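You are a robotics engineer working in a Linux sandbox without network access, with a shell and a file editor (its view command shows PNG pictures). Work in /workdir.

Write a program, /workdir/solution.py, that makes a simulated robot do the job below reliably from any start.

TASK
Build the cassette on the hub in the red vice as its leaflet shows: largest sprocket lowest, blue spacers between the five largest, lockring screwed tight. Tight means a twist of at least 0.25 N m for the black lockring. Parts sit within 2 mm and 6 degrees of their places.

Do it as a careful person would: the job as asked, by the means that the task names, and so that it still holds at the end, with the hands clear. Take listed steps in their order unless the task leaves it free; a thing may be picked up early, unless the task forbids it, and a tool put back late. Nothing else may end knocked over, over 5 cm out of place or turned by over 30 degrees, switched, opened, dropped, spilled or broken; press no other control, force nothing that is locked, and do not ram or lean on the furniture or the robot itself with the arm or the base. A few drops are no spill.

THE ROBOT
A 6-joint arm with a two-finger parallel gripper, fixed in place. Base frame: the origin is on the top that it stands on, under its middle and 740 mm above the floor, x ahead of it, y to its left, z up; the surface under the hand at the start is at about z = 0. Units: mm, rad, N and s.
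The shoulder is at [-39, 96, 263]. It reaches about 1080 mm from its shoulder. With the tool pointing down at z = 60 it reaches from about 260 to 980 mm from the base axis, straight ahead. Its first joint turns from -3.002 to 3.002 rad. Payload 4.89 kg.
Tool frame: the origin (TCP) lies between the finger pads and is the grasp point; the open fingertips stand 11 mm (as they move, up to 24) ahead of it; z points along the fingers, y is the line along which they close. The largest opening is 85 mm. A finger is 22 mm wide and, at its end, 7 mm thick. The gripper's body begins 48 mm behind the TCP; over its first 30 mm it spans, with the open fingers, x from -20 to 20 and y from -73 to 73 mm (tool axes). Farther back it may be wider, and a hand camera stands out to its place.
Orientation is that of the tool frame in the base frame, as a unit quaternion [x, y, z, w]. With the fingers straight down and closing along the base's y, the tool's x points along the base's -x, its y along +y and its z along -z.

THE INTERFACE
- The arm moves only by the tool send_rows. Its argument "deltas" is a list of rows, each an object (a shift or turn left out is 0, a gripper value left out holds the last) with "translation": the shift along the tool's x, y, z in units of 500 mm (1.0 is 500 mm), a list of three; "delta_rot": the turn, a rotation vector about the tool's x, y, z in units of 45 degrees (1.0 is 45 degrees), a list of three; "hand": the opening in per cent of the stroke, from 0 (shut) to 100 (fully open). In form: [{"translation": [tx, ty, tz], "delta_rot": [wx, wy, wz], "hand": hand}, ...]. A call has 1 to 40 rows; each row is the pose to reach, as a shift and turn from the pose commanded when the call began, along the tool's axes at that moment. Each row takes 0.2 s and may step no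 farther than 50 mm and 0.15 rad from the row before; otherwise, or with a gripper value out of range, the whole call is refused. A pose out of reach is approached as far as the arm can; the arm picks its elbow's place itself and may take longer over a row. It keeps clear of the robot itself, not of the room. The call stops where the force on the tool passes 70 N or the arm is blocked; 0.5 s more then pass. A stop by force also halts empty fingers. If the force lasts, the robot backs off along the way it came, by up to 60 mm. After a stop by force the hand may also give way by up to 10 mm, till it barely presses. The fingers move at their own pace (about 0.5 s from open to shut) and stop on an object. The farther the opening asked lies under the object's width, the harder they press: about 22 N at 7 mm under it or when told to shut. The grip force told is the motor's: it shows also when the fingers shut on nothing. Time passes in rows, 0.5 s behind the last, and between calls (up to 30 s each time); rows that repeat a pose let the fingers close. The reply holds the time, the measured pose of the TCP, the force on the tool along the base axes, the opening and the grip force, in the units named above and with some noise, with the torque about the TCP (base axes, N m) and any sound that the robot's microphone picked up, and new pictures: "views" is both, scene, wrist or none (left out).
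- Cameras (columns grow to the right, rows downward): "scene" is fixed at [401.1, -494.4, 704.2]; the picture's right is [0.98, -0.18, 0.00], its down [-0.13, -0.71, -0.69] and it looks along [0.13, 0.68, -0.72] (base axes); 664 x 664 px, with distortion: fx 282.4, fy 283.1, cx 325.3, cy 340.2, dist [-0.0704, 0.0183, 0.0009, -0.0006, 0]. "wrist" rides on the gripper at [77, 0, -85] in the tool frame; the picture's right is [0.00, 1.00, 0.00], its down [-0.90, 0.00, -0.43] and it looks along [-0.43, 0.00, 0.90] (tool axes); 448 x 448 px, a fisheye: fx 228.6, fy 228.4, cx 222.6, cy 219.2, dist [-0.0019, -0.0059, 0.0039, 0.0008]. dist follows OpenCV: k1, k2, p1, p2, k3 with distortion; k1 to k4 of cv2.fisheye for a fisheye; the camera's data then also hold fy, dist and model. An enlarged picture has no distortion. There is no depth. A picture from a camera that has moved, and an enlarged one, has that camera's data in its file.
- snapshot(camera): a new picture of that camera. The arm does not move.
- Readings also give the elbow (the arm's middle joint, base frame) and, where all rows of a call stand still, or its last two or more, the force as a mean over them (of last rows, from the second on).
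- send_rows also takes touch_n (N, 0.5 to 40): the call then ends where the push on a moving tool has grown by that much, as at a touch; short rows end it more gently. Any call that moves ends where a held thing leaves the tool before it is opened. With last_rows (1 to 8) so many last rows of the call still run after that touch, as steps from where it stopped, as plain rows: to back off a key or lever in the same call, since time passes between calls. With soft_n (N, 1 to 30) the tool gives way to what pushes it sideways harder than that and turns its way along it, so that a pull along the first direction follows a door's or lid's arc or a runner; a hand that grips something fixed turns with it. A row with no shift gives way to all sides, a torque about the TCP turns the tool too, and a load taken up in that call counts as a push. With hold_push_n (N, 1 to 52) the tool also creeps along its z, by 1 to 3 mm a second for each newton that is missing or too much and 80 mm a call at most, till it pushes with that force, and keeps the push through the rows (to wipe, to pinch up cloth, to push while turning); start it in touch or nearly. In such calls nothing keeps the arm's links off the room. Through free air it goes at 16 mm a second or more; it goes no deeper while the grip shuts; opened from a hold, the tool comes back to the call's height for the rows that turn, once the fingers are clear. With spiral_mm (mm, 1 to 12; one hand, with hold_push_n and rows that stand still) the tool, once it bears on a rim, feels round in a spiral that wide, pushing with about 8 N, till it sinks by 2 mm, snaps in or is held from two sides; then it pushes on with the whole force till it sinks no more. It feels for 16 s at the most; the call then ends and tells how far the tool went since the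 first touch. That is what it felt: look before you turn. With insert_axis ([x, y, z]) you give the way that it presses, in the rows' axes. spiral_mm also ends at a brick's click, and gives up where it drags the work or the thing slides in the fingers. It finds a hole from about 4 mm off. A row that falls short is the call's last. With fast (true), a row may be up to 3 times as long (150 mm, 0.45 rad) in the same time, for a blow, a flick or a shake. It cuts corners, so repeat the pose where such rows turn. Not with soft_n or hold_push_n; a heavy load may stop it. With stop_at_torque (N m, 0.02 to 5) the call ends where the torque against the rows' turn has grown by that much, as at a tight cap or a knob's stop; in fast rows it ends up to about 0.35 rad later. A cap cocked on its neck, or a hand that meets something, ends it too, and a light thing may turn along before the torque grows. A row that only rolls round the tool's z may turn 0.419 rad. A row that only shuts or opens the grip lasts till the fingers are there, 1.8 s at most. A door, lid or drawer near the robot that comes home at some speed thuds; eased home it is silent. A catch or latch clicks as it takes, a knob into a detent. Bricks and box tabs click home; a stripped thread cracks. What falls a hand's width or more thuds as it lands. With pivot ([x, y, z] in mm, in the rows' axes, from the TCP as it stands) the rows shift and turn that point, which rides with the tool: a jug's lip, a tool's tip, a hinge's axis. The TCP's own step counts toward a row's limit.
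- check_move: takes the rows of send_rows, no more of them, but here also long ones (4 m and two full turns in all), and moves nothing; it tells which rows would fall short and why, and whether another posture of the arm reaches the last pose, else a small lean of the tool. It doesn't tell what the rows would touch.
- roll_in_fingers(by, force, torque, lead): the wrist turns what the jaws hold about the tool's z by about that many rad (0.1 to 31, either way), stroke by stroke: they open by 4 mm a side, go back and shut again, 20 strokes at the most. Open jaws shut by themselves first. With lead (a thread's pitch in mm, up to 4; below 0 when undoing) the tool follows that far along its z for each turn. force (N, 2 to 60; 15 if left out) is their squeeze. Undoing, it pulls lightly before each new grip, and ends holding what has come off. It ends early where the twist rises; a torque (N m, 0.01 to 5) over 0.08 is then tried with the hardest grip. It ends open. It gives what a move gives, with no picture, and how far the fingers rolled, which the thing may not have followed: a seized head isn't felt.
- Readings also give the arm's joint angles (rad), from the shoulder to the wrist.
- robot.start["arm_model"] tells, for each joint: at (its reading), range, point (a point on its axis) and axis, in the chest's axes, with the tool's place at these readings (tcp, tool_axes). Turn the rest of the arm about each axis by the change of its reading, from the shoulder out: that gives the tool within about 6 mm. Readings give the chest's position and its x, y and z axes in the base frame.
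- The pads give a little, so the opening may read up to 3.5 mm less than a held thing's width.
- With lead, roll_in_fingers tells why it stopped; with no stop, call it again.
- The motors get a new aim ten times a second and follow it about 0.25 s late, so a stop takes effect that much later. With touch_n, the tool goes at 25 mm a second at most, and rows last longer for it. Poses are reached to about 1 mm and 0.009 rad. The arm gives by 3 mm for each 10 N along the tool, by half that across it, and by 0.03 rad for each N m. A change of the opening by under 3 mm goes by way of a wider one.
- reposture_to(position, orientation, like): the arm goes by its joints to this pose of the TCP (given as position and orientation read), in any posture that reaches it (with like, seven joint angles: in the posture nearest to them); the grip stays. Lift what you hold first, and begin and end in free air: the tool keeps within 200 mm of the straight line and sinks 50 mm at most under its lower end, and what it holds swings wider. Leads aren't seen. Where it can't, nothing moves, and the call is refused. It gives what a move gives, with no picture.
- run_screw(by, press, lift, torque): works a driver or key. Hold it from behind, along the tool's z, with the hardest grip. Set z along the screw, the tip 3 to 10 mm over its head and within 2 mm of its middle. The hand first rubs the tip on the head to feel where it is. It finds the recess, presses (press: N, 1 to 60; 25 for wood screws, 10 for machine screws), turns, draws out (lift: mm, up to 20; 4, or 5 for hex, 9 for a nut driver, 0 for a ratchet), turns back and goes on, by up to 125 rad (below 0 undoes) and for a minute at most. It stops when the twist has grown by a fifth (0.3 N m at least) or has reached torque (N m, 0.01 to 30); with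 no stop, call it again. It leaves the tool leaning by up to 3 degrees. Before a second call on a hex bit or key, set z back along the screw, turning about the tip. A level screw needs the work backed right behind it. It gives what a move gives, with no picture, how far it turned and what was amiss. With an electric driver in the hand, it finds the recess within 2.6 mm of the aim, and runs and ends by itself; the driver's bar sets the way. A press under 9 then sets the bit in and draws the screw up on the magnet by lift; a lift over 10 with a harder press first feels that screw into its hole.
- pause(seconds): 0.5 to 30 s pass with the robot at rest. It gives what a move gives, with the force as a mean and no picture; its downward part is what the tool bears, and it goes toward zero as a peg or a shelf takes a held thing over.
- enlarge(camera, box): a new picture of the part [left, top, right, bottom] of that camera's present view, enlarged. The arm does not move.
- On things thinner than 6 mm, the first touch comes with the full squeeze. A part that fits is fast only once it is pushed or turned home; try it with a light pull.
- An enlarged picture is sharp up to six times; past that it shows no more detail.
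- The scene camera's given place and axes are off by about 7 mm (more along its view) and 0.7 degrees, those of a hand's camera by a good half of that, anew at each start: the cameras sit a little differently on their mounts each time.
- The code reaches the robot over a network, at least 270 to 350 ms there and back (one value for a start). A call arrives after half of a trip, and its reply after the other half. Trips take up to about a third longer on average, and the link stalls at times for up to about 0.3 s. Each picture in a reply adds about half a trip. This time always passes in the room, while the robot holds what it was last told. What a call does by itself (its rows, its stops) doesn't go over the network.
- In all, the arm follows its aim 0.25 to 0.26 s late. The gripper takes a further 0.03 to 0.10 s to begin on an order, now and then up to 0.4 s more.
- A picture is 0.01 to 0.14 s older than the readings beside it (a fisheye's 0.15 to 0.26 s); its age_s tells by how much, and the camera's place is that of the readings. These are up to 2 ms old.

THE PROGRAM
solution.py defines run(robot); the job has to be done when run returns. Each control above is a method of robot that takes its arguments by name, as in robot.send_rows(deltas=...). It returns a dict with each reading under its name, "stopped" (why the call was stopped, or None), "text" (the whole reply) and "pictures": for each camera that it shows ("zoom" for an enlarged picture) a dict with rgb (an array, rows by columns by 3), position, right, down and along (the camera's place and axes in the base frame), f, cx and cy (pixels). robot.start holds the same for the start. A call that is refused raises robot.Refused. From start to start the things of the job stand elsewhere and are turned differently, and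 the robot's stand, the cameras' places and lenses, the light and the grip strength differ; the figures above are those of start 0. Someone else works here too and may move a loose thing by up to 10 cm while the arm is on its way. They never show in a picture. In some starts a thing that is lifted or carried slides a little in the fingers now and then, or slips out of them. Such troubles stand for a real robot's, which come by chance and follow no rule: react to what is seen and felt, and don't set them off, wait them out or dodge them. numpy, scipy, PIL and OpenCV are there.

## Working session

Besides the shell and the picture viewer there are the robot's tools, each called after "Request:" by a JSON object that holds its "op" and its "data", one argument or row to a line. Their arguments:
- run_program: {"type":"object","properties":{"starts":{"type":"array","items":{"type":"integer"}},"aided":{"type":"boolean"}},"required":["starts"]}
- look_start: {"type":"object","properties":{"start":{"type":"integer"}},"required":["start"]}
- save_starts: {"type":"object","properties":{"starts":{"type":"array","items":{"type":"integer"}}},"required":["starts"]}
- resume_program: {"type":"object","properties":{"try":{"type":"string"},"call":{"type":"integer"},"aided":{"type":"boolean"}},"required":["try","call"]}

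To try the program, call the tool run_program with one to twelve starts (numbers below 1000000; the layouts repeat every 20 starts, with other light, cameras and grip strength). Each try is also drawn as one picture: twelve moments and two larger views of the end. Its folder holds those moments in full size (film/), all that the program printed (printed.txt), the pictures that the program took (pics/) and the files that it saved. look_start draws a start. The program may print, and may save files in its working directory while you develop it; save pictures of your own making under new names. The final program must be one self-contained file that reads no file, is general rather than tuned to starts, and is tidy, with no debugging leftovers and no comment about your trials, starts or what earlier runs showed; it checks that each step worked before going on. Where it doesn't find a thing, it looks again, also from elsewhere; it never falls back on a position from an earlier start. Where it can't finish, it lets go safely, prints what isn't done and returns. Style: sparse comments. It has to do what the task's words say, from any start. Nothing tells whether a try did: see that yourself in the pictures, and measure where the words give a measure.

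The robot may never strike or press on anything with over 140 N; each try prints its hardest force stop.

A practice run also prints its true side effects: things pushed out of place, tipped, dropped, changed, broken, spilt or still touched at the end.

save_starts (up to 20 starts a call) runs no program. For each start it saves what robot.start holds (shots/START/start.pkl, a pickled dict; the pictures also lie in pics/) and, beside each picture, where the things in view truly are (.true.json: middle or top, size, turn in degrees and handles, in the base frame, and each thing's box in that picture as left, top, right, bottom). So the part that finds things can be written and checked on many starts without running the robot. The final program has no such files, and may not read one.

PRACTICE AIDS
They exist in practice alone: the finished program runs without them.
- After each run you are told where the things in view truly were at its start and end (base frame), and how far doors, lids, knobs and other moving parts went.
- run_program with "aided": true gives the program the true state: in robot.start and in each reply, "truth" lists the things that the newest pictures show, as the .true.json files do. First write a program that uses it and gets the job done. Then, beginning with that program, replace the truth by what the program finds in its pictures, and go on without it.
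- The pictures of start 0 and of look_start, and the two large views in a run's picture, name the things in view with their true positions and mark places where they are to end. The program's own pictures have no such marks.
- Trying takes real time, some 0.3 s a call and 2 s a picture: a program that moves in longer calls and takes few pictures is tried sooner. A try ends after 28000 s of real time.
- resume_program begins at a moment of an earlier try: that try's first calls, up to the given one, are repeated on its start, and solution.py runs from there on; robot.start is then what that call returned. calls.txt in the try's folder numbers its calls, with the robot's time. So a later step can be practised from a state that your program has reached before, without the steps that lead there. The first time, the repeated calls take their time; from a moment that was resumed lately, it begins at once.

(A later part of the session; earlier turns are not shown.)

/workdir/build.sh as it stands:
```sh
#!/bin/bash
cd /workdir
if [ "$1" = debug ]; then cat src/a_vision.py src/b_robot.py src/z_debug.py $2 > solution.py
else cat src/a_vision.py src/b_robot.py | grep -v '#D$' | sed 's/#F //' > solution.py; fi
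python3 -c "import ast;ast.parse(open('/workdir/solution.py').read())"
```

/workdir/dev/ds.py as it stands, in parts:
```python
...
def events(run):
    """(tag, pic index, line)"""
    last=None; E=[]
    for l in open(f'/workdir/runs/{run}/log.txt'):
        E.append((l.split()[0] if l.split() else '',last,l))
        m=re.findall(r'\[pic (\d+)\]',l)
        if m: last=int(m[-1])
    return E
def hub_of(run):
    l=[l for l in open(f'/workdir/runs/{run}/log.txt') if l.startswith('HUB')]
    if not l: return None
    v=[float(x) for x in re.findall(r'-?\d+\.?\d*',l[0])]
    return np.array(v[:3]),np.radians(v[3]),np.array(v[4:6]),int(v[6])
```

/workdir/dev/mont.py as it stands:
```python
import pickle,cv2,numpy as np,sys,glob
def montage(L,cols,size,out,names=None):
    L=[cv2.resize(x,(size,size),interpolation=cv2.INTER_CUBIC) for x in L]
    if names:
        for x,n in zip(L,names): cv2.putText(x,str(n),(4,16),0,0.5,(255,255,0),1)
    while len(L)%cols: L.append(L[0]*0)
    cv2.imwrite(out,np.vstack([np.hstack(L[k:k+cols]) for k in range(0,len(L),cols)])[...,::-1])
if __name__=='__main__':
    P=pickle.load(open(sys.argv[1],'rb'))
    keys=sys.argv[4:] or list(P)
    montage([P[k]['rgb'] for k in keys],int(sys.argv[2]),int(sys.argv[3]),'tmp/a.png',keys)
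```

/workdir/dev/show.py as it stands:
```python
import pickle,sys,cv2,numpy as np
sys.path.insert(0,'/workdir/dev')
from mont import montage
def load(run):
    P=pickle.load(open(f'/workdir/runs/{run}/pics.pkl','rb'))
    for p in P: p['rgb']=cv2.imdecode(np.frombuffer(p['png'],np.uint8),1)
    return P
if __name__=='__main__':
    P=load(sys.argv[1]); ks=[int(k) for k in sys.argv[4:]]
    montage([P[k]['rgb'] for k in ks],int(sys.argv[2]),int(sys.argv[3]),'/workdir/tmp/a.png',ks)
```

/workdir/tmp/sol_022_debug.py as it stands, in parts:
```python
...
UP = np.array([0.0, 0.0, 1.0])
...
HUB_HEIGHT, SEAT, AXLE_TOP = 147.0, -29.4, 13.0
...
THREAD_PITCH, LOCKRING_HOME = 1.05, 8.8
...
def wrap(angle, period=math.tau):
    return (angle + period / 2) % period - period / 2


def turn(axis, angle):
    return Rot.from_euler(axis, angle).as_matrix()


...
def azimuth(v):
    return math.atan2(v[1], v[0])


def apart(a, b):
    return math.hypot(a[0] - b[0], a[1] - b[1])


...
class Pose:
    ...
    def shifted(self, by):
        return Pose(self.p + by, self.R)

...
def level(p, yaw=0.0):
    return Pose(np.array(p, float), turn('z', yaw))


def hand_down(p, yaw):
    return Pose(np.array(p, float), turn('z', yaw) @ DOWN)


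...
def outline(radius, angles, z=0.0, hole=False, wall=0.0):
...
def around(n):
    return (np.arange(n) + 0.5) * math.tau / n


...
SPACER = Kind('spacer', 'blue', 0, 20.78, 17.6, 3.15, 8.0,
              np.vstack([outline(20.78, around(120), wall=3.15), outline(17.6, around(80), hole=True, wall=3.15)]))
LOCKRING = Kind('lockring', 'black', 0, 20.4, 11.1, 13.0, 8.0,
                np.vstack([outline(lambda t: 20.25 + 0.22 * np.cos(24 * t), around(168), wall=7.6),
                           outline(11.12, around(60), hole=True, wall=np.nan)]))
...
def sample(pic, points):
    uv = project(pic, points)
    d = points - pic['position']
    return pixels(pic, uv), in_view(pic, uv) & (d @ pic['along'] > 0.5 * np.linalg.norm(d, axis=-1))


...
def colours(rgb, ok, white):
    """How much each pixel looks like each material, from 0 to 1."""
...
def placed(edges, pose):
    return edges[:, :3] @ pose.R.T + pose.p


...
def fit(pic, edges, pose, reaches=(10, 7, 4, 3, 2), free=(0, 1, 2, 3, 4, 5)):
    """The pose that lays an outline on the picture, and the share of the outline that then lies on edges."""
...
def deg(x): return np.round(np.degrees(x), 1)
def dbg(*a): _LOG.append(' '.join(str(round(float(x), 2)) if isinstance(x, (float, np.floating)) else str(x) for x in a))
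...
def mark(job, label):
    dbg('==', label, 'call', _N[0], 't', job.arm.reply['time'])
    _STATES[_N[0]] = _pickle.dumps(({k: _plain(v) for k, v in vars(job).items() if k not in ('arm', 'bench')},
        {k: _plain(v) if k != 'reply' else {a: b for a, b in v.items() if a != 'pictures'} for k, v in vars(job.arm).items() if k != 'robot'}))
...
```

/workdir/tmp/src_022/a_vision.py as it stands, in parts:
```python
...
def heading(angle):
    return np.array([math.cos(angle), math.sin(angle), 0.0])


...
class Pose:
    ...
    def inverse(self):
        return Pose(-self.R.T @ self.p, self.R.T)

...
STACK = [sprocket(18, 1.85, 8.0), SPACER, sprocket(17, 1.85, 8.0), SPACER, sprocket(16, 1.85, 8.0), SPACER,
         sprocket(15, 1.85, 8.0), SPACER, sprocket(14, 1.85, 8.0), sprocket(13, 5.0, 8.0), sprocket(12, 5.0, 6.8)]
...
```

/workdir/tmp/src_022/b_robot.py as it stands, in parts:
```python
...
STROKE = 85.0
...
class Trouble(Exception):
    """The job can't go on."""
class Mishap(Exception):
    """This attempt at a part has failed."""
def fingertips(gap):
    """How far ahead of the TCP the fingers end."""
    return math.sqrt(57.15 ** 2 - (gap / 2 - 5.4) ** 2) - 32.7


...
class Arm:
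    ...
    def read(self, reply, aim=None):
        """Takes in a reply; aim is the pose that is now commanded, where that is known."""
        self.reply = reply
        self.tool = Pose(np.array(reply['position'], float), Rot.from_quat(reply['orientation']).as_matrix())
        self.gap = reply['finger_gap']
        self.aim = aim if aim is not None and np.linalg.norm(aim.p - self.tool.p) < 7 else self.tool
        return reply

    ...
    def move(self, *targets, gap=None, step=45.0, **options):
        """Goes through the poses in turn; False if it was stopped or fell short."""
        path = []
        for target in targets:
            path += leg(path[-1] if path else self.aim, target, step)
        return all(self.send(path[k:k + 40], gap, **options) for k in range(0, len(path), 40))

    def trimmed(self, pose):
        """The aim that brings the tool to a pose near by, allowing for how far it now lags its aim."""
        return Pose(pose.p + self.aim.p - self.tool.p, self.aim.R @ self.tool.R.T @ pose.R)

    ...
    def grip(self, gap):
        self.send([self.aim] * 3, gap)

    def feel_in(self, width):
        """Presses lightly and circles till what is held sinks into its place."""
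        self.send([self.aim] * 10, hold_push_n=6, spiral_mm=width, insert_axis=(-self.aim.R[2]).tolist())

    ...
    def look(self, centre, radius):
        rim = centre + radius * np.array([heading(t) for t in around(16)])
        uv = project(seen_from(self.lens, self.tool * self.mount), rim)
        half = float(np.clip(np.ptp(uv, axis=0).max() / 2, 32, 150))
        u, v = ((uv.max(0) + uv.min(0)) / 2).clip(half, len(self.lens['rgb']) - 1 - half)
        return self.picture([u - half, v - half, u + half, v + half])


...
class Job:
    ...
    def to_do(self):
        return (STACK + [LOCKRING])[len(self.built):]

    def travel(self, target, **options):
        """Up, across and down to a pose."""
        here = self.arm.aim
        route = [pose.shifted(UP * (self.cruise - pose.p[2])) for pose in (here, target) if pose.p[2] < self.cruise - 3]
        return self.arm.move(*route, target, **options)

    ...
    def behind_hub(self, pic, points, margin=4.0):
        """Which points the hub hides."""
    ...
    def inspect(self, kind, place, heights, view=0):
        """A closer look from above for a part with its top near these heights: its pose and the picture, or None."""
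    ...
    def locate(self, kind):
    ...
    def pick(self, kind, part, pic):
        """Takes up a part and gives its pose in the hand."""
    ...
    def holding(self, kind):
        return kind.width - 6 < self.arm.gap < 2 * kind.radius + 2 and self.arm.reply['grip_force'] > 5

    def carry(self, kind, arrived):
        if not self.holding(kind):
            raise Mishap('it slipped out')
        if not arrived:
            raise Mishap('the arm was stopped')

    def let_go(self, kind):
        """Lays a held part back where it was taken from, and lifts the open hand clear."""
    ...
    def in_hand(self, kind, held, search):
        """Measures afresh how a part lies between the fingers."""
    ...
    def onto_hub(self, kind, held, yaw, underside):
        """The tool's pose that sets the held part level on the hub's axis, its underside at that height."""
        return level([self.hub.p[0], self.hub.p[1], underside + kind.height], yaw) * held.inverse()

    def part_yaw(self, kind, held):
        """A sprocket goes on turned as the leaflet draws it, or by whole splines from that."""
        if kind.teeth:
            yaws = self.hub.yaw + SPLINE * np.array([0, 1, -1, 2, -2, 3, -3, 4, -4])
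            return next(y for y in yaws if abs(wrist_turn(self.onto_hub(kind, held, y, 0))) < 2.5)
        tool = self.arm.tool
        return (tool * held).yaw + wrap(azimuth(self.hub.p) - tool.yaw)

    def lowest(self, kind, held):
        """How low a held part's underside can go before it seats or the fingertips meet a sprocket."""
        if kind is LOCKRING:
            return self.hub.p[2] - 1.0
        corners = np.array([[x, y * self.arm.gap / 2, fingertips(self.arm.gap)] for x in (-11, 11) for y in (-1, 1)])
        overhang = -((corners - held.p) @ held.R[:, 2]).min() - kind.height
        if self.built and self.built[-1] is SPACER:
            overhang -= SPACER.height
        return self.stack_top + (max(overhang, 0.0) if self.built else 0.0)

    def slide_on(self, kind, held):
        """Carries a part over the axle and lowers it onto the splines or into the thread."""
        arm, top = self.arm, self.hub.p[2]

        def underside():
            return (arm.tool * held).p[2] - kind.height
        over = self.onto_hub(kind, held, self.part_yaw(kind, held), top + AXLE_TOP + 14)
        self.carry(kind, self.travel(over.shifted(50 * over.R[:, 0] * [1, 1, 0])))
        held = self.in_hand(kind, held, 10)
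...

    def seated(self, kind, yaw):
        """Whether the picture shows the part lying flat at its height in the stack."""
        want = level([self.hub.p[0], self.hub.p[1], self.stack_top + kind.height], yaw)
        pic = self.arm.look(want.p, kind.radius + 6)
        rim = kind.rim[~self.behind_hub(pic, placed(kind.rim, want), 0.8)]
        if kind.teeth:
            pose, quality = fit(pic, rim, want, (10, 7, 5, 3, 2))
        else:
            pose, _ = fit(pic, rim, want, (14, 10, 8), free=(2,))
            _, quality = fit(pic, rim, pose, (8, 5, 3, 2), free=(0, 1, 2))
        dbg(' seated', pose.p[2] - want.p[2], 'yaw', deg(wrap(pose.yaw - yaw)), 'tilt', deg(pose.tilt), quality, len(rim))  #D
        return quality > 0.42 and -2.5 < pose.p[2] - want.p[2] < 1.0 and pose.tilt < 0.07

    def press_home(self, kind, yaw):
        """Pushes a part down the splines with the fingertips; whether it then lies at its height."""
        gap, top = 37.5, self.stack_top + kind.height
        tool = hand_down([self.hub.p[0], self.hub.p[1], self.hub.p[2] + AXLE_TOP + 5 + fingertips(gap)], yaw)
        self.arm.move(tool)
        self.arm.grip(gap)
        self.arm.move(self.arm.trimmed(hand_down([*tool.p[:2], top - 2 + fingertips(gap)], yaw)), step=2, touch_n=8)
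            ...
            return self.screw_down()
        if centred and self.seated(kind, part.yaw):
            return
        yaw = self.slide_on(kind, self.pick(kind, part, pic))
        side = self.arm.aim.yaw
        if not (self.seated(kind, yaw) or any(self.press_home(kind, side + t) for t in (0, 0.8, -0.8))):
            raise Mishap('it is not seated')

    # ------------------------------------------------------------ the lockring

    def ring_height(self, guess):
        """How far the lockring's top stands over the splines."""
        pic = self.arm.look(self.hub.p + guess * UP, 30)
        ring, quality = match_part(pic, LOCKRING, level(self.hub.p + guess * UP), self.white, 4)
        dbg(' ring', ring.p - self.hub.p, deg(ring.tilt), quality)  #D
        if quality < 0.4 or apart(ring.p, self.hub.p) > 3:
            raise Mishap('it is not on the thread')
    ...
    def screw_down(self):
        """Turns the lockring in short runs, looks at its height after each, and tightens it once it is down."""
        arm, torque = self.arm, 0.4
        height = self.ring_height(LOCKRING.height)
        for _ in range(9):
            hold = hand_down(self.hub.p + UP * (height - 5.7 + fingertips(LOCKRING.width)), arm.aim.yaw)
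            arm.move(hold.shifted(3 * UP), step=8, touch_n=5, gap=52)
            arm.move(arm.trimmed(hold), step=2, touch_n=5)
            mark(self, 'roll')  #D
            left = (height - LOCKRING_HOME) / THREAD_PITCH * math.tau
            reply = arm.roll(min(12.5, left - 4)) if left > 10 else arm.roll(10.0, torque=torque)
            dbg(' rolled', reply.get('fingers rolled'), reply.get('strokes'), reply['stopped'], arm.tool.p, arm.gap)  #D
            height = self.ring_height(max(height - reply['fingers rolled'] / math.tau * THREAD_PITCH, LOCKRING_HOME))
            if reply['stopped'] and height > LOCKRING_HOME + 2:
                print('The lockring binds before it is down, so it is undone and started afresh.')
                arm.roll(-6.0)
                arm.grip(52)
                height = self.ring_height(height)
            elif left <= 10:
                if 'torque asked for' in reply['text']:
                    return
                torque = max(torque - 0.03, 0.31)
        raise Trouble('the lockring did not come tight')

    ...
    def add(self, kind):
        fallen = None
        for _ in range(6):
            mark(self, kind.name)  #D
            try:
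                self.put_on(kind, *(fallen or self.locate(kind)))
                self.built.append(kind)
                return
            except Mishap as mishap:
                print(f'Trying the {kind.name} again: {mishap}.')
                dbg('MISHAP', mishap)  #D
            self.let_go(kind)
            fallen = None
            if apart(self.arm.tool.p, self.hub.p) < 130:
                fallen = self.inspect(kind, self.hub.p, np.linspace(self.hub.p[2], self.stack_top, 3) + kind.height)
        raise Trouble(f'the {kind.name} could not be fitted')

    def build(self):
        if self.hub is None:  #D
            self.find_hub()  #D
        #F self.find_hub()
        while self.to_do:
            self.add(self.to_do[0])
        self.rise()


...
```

View /workdir/tmp/a.png

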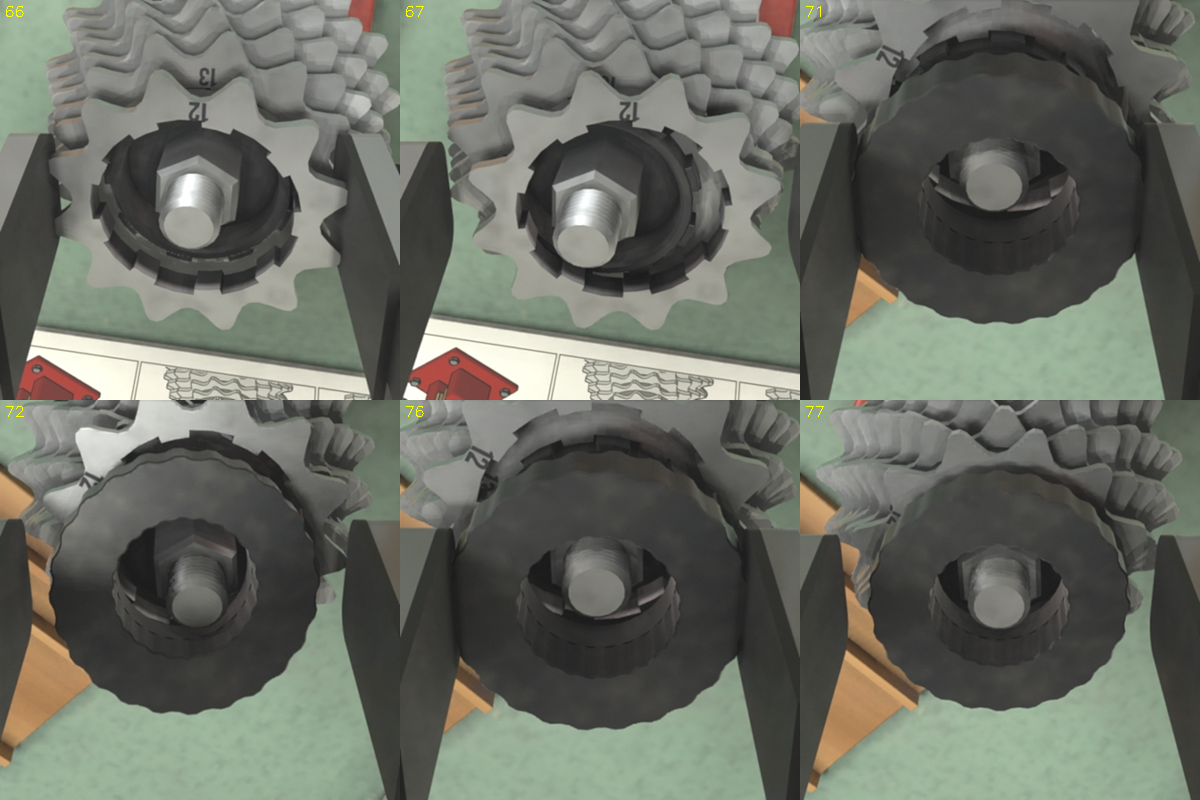

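```bash
cd /workdir && python3 - <<'EOF'
import sys; sys.path.insert(0,'dev')
from ds import *
from mont import montage
import collections
D=collections.defaultdict(list); ims=[]; lab=[]; F=collections.defaultdict(list)
for d in sorted(glob.glob('runs/01[56]_start*')+glob.glob('runs/022*')):
    run=os.path.basename(d); cur=None; n=0
    for tag,k,l in events(run):
        if tag=='==': cur=l.split()[1]
        if tag=='seated':
            w=l.split(); z,yaw,tilt,q=float(w[1]),float(w[3]),float(w[5]),float(w[6]); D[cur].append((z,yaw,tilt,q))
            if not(q>0.42 and -2.5<z<1 and tilt<4):
                print(run,k,cur,l.strip()[:60]); ims.append(load(run)[k]['rgb']); lab.append(f'{run[4:]}:{k}')
        if tag=='pressed': print('     ',l.strip()[:20])
        if tag=='felt:' :
            xy=[float(x) for x in l.split('[')[1].split(']')[0].split()]; F[cur].append(np.hypot(*xy))
np.set_printoptions(suppress=True,precision=2,linewidth=200)
for k,v in D.items():
    v=np.array(v); print(k,len(v),'z',np.percentile(v[:,0],[0,10,50,90,100]),'tilt',np.percentile(v[:,2],[50,100]),'q',np.percentile(v[:,3],[0,10,50]),'felt xy',np.sort(F[k])[-3:])
montage(ims,4,300,'tmp/a.png',lab)
EOF
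```

```text
      pressed -0.79
      pressed -1.53
      pressed -0.93
      pressed -1.09
022_start127 47 15-tooth seated -1.73 yaw 1.7 tilt 2.5 0.12 144
      pressed -1.31
022_start127 67 12-tooth seated -1.85 yaw -1.3 tilt 4.8 0.21 144
      pressed 0.99
      pressed -1.01
022_start136 42 spacer seated 1.73 yaw 0.0 tilt 0.0 0.52 69
      pressed -1.42
022_start136 52 spacer seated 1.24 yaw 0.0 tilt 0.0 0.58 69
      pressed -1.57
18-tooth 27 z [-0.89 -0.71 -0.46 -0.28 -0.21] tilt [0.1 2. ] q [0.57 0.61 0.93] felt xy [0.62 0.68 1.1 ]
spacer 107 z [-2.14 -1.57 -0.84 -0.    1.73] tilt [0. 0.] q [0.51 0.77 0.86] felt xy [1.26 1.29 1.38]
17-tooth 27 z [-0.99 -0.83 -0.55 -0.3  -0.1 ] tilt [1.8 2.2] q [0.57 0.6  0.63] felt xy [0.6  0.69 0.97]
16-tooth 27 z [-0.95 -0.85 -0.65 -0.49 -0.24] tilt [1.9 2.5] q [0.56 0.59 0.61] felt xy [0.95 1.15 1.23]
15-tooth 27 z [-1.73 -1.24 -0.96 -0.64 -0.23] tilt [2.  2.7] q [0.12 0.55 0.59] felt xy [0.58 0.76 0.94]
14-tooth 26 z [-1.39 -1.36 -1.2  -1.04 -0.97] tilt [2.  2.5] q [0.53 0.56 0.6 ] felt xy [0.73 0.89 0.97]
13-tooth 26 z [-1.77 -1.48 -1.27 -0.97 -0.62] tilt [1.9 2.4] q [0.51 0.55 0.59] felt xy [0.7  0.78 1.04]
12-tooth 24 z [-1.85 -1.65 -1.19 -0.67 -0.48] tilt [2.05 4.8 ] q [0.21 0.55 0.61] felt xy [1.2  1.21 4.12]
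```

View /workdir/tmp/a.png

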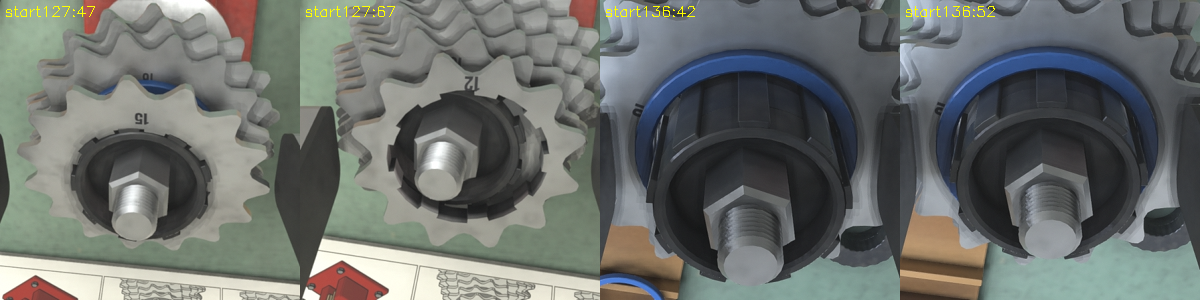

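```bash
cd /workdir && python3 - <<'EOF'
s=open('src/b_robot.py').read()
def sub(a,b,new):
    global s
    i=s.index(a); j=s.index(b,i) if b else len(s)
    s=s[:i]+new+s[j:]
def rep(a,b):
    global s
    assert s.count(a)==1,(a,s.count(a))
    s=s.replace(a,b)
sub("    def slide_on(","    # ------------------------------------------------------------ the lockring",'''    def lower(self, kind, held, yaw):
        """Lowers a held part from just over the hub; whether it is far enough on to be let go."""
        arm, top, lowest = self.arm, self.hub.p[2], self.lowest(kind, held)

        def underside():
            return (arm.tool * held).p[2] - kind.height
        arm.move(*(arm.trimmed(self.onto_hub(kind, held, yaw, z)) for z in (max(top, lowest) + 1.5, lowest - 1.5)),
                 step=2, touch_n=5)
        dbg(' lowered: top', underside() - top, 'lowest', underside() - lowest, 'xy', ((arm.tool * held).p - self.hub.p)[:2], arm.reply['contact_force'])  #D
        if lowest < top + 0.7 and underside() > min(lowest + 0.6, top - 2) and self.holding(kind):
            arm.feel_in(2)
            dbg(' felt: top', underside() - top, 'lowest', underside() - lowest, 'xy', ((arm.tool * held).p - self.hub.p)[:2], arm.reply['contact_force'])  #D
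        if lowest + 1.5 < underside() < top - 3 and self.holding(kind):
            arm.move(arm.aim.shifted((lowest - 1 - underside()) * UP), step=2, touch_n=8)
            dbg(' pushed: lowest', underside() - lowest)  #D
        self.carry(kind)
        return apart((arm.tool * held).p, self.hub.p) < 2.5 and underside() < max(top - 3, lowest + 0.5)

    def slide_on(self, kind, held):
        """Carries a part over the axle and lets it go on the splines or the thread; gives its turn."""
        arm, top = self.arm, self.hub.p[2]
        over = self.onto_hub(kind, held, self.part_yaw(kind, held), top + AXLE_TOP + 14)
        self.carry(kind, self.travel(over.shifted(50 * over.R[:, 0] * [1, 1, 0])))
        held = self.in_hand(kind, held, 10)
        yaw = self.part_yaw(kind, held)
        self.carry(kind, arm.move(self.onto_hub(kind, held, yaw, top + AXLE_TOP + 8)))
        for twist in (0.0, 0.04, -0.04, 0.0):
            arm.move(self.onto_hub(kind, held, yaw + twist, max(top, self.lowest(kind, held)) + 3), step=5, touch_n=4)
            self.carry(kind)
            held = self.in_hand(kind, held, 4)
            dbg(' off', (arm.tool * held).p - self.hub.p, deg(wrap((arm.tool * held).yaw - yaw)), deg((arm.tool * held).tilt))  #D
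            if self.lower(kind, held, yaw + twist):
                arm.grip(min(kind.width + 9, STROKE))
                self.taken = None
                return yaw
            arm.move(arm.aim.shifted(4 * UP), step=2)
        raise Mishap('it does not go on')

    def over_seat(self, kind, yaw):
        """How far over its place in the stack the picture shows a part lying flat; infinite where it doesn't."""
        want = level([self.hub.p[0], self.hub.p[1], self.stack_top + kind.height], yaw)
        pic = self.arm.look(want.p, kind.radius + 6)
        rim = kind.rim[~self.behind_hub(pic, placed(kind.rim, want), 0.8)]
        if kind.teeth:
            pose, quality = fit(pic, rim, want, (10, 7, 5, 3, 2))
        else:
            pose, _ = fit(pic, rim, want, (14, 10, 8), free=(2,))
            _, quality = fit(pic, rim, pose, (8, 5, 3, 2), free=(0, 1, 2))
            middle = outline((kind.radius + kind.bore) / 2, around(60))
            points = placed(middle, pose)[~self.behind_hub(pic, placed(middle, pose), 0.8)]
            if not len(points) or colours(*sample(pic, points[None]), self.white)['blue'].mean() < 0.5:
                quality = 0.0
        dbg(' seated', pose.p[2] - want.p[2], 'yaw', deg(wrap(pose.yaw - yaw)), 'tilt', deg(pose.tilt), quality, len(rim))  #D
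        rise = pose.p[2] - want.p[2]
        return rise if quality > 0.42 and rise > -2.6 and pose.tilt < 0.07 else math.inf

    def on_hub(self, kind):
        return self.inspect(kind, self.hub.p, np.linspace(self.hub.p[2], self.stack_top, 3) + kind.height)

    def press_home(self, kind, yaw):
        """Pushes a part down the splines with the fingertips; whether they get down to its proper height."""
        arm, gap, top = self.arm, 37.5, self.stack_top + kind.height
        centre = self.hub.p * [1, 1, 0] + fingertips(gap) * UP
        above = hand_down(centre + (self.hub.p[2] + AXLE_TOP + 5) * UP, yaw)
        arm.move(above)
        arm.grip(gap)
        arm.move(arm.trimmed(hand_down(centre + (top - 5) * UP, yaw)), step=2, touch_n=7)
        felt = arm.tool.p[2] - fingertips(gap) - top
        dbg(' pressed', felt, arm.gap, arm.reply['contact_force'])  #D
        arm.move(above, step=8)
        arm.grip(STROKE)
        return felt < 0.5

    def seat(self, kind, yaw):
        """Checks that a part has gone all the way down, and pushes it there if it hangs."""
        if self.over_seat(kind, yaw) < 0.4:
            return
        found = self.on_hub(kind)
        if found and apart(found[0].p, self.hub.p) > 1.5:
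            raise Mishap('it lies askew on the hub')
        down = any(self.press_home(kind, azimuth(self.hub.p) + side) for side in (0, 0.8, -0.8))
        if not down or self.over_seat(kind, yaw) > 2.2:
            raise Mishap('it is not seated')

    def put_on(self, kind, part, pic):
        """Fits a part from wherever it lies, which after a slip may be the hub itself."""
        centred = apart(part.p, self.hub.p) < 1.5
        if kind is LOCKRING:
            if not centred:
                self.slide_on(kind, self.pick(kind, part, pic))
            self.screw_down()
        elif not (centred and self.over_seat(kind, part.yaw) < 0.4):
            self.seat(kind, self.slide_on(kind, self.pick(kind, part, pic)))

''')
rep("    def carry(self, kind, arrived):","    def carry(self, kind, arrived=True):")
rep("""        if kind is LOCKRING:
            return self.hub.p[2] - 1.0
""","""        if kind is LOCKRING:
            return self.hub.p[2]
""")
rep("""        return apart((arm.tool * held).p, self.hub.p) < 2.5 and underside() < max(top - 3, lowest + 0.5)""",
"""        return apart((arm.tool * held).p, self.hub.p) < 2.5 and underside() < max(top - 3, lowest + 0.8)""")
rep("""            self.let_go(kind)
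            fallen = None
            if apart(self.arm.tool.p, self.hub.p) < 130:
                fallen = self.inspect(kind, self.hub.p, np.linspace(self.hub.p[2], self.stack_top, 3) + kind.height)
""","""            self.let_go(kind)
            fallen = self.on_hub(kind) if apart(self.arm.tool.p, self.hub.p) < 130 else None
            if fallen is None and kind is SPACER and apart(self.arm.tool.p, self.hub.p) < 5 and self.over_seat(kind, 0.0) < 1.0:
                self.built.append(kind)
                return
""")
rep("height > LOCKRING_HOME + 2:","height > LOCKRING_HOME + 1.5:")
open('src/b_robot.py','w').write(s)
EOF
sed -n '/def add/,/def build/p' src/b_robot.py
```

```text
    def add(self, kind):
        fallen = None
        for _ in range(6):
            mark(self, kind.name)  #D
            try:
                self.put_on(kind, *(fallen or self.locate(kind)))
                self.built.append(kind)
                return
            except Mishap as mishap:
                print(f'Trying the {kind.name} again: {mishap}.')
                dbg('MISHAP', mishap)  #D
            self.let_go(kind)
            fallen = self.on_hub(kind) if apart(self.arm.tool.p, self.hub.p) < 130 else None
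            if fallen is None and kind is SPACER and apart(self.arm.tool.p, self.hub.p) < 5 and self.over_seat(kind, 0.0) < 1.0:
                self.built.append(kind)
                return
        raise Trouble(f'the {kind.name} could not be fitted')

    def build(self):
```

```bash
cd /workdir && python3 - <<'EOF'
s=open('src/b_robot.py').read()
def sub(a,b,new):
    global s
    i=s.index(a); j=s.index(b,i) if b else len(s)
    s=s[:i]+new+s[j:]
def rep(a,b):
    global s
    assert s.count(a)==1,(a,s.count(a))
    s=s.replace(a,b)
sub("    def over_seat(","    def on_hub(",'''    def seated(self, kind, yaw):
        """Whether the picture shows the part lying flat at its height in the stack."""
        want = level([self.hub.p[0], self.hub.p[1], self.stack_top + kind.height], yaw)
        pic = self.arm.look(want.p, kind.radius + 6)

        def visible(edges):
            return edges[~self.behind_hub(pic, placed(edges, want), 0.8)]
        rim = visible(kind.rim)
        if kind.teeth:
            pose, quality = fit(pic, rim, want, (10, 7, 5, 3, 2))
        else:
            pose, _ = fit(pic, rim, want, (14, 10, 8), free=(2,))
            face = placed(visible(outline(kind.radius - 1, around(60))), pose)
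            quality = colours(*sample(pic, face[None]), self.white)['blue'].mean()
        rise = pose.p[2] - want.p[2]
        dbg(' seated', rise, 'yaw', deg(wrap(pose.yaw - yaw)), 'tilt', deg(pose.tilt), quality, len(rim))  #D
        return quality > 0.42 and -2.6 < rise < (0.4 if kind.teeth else 2.0) and pose.tilt < 0.07

''')
rep("if self.over_seat(kind, yaw) < 0.4:","if self.seated(kind, yaw):")
rep("if not down or self.over_seat(kind, yaw) > 2.2:","if not (down and self.seated(kind, yaw)):")
sub("    def put_on(","    # ------------------------------------------------------------ the lockring",'''    def put_on(self, kind, part, pic):
        if kind is not LOCKRING:
            self.seat(kind, self.slide_on(kind, self.pick(kind, part, pic)))
            return
        if apart(part.p, self.hub.p) > 1.5:
            self.slide_on(kind, self.pick(kind, part, pic))
        self.screw_down()

''')
sub("    def add(","    def build(",'''    def add(self, kind):
        """Fits one part. After a mishap it is taken from wherever it then lies, which may be on the hub."""
        fallen = None
        for _ in range(6):
            mark(self, kind.name)  #D
            try:
                self.put_on(kind, *(fallen or self.locate(kind)))
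                return
            except Mishap as mishap:
                print(f'Trying the {kind.name} again: {mishap}.')
                dbg('MISHAP', mishap)  #D
            self.let_go(kind)
            fallen = None
            if apart(self.arm.tool.p, self.hub.p) < 130:
                fallen = self.on_hub(kind)
                if kind is not LOCKRING and self.seated(kind, (fallen[0] if fallen else self.hub).yaw):
                    return
        raise Trouble(f'the {kind.name} could not be fitted')

''')
rep("""            self.add(self.to_do[0])
""","""            kind = self.to_do[0]
            self.add(kind)
            self.built.append(kind)
""")
open('src/b_robot.py','w').write(s)
EOF
cat > dev/t8.py <<'EOF'
"""seated() offline: on its own picture (should pass) and on the previous part's (should fail)"""
src=open('src/a_vision.py').read()+open('src/b_robot.py').read()
exec(src)
import sys; sys.path.insert(0,'dev')
from ds import *
L=[]
def dbg(*a): L.append(a)
def deg(x): return np.degrees(x)
class A: pass
R={}
for d in sorted(glob.glob('runs/016_start*')+glob.glob('runs/022*')):
    run=os.path.basename(d); h=hub_of(run)
    if h is None: continue
    P=load(run); ks=[k for tag,k,l in events(run) if tag=='seated']
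    job=Job.__new__(Job); job.arm=A(); job.hub=level(h[0],h[1]); job.white=h[2]
    for i,k in enumerate(ks[:11]):
        job.arm.look=lambda *a:P[k]
        for j in (i,i+1):
            if j>10: continue
            job.built=STACK[:j]; ok=job.seated(STACK[j],h[1])
            R.setdefault((STACK[j].name[:2],'own' if i==j else 'absent'),[]).append((ok,L[-1][1],L[-1][6]))
np.set_printoptions(suppress=True,precision=2,linewidth=200)
for k,v in sorted(R.items()):
    v=np.array(v,float); print(k,int(v[:,0].sum()),'of',len(v),'z',np.percentile(v[:,1],[0,50,100]),'q',np.percentile(v[:,2],[0,50,100]))
EOF
python3 dev/t8.py
cat > tmp/x2.py <<'EOF'


# dev only: let parts go on purpose, to practise the recovery
_pick, _seated = Job.pick, Job.seated
_DONE = {}
def _pick2(self, kind, part, pic):
    held = _pick(self, kind, part, pic)
    n = len(self.built)
    if n in _DONE: return held
    arm = self.arm
    rng = np.random.default_rng(int(abs(arm.robot.start['position'][0]) * 10) + 977 * n)
    _DONE[n] = mode = rng.choice(MODES)
    dbg('SABOTAGE', mode)
    if mode in ('none', 'press'): return held
    if mode == 'mid': arm.move(arm.aim.shifted(60 * UP))
    if mode == 'high': self.rise()
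    if mode == 'axle': self.travel(self.onto_hub(kind, held, self.part_yaw(kind, held), self.hub.p[2] + AXLE_TOP + 4))
    if mode == 'flat':
        spot = self.hub.p + 340 * heading(self.hub.yaw - math.pi / 2)
        pose = level([spot[0], spot[1], 12 + kind.height], (arm.tool * held).yaw) * held.inverse()
        self.travel(pose); arm.move(pose.shifted(-12 * UP), step=2, touch_n=4)
    arm.grip(min(kind.width + 6, STROKE))
    if mode != 'flat': arm.move(arm.aim.shifted(10 * UP))
    raise Mishap('it slipped out')
def _seated2(self, kind, yaw):
    ok = _seated(self, kind, yaw)
    if _DONE.get(len(self.built)) == 'press':
        _DONE[len(self.built)] = 'none'
        return False
    return ok
Job.pick, Job.seated = _pick2, _seated2
MODES = ['press', 'lift', 'mid', 'high', 'axle', 'flat']
EOF
./build.sh debug tmp/x2.py
```

```text
Traceback (most recent call last):
  File "/workdir/dev/t8.py", line 12, in <module>
    run=os.path.basename(d); h=hub_of(run)
                               ~~~~~~^^^^^
  File "/workdir/dev/ds.py", line 31, in hub_of
    return np.array(v[:3]),np.radians(v[3]),np.array(v[4:6]),int(v[6])
                                                                 ~^^^
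IndexError: list index out of range
```

```bash
cd /workdir && sed -i 's/,int(v\[6\])$/,int(v[6]) if len(v)>6 else 9/' dev/ds.py && python3 dev/t8.py
```

```text
('12', 'absent') 0 of 23 z [-4.95 -0.19  3.6 ] q [0.14 0.18 0.24]
('12', 'own') 21 of 22 z [-1.96 -1.19 -0.62] q [0.17 0.61 0.99]
('13', 'absent') 0 of 23 z [-5.46  1.34  3.96] q [0.11 0.18 0.31]
('13', 'own') 23 of 23 z [-1.76 -1.25 -0.61] q [0.51 0.59 0.99]
('14', 'absent') 0 of 23 z [-3.99 -1.15  1.02] q [0.12 0.17 0.25]
('14', 'own') 23 of 23 z [-1.39 -1.18 -0.97] q [0.53 0.6  0.94]
('15', 'absent') 0 of 23 z [-5.64 -2.38  3.09] q [0.   0.12 0.17]
('15', 'own') 22 of 23 z [-1.93 -1.02 -0.24] q [0.19 0.59 0.89]
('16', 'absent') 0 of 23 z [-4.78  0.    0.  ] q [0.   0.   0.13]
('16', 'own') 23 of 23 z [-0.96 -0.65 -0.24] q [0.56 0.61 0.66]
('17', 'absent') 0 of 23 z [0. 0. 0.] q [0. 0. 0.]
('17', 'own') 23 of 23 z [-1.   -0.53 -0.1 ] q [0.57 0.63 0.89]
('18', 'own') 23 of 23 z [-0.87 -0.5  -0.21] q [0.57 0.67 0.96]
('sp', 'absent') 0 of 92 z [-6.11  5.85  7.5 ] q [0.   0.   0.06]
('sp', 'own') 92 of 92 z [-2.15 -0.82  1.39] q [0.73 1.   1.  ]
```

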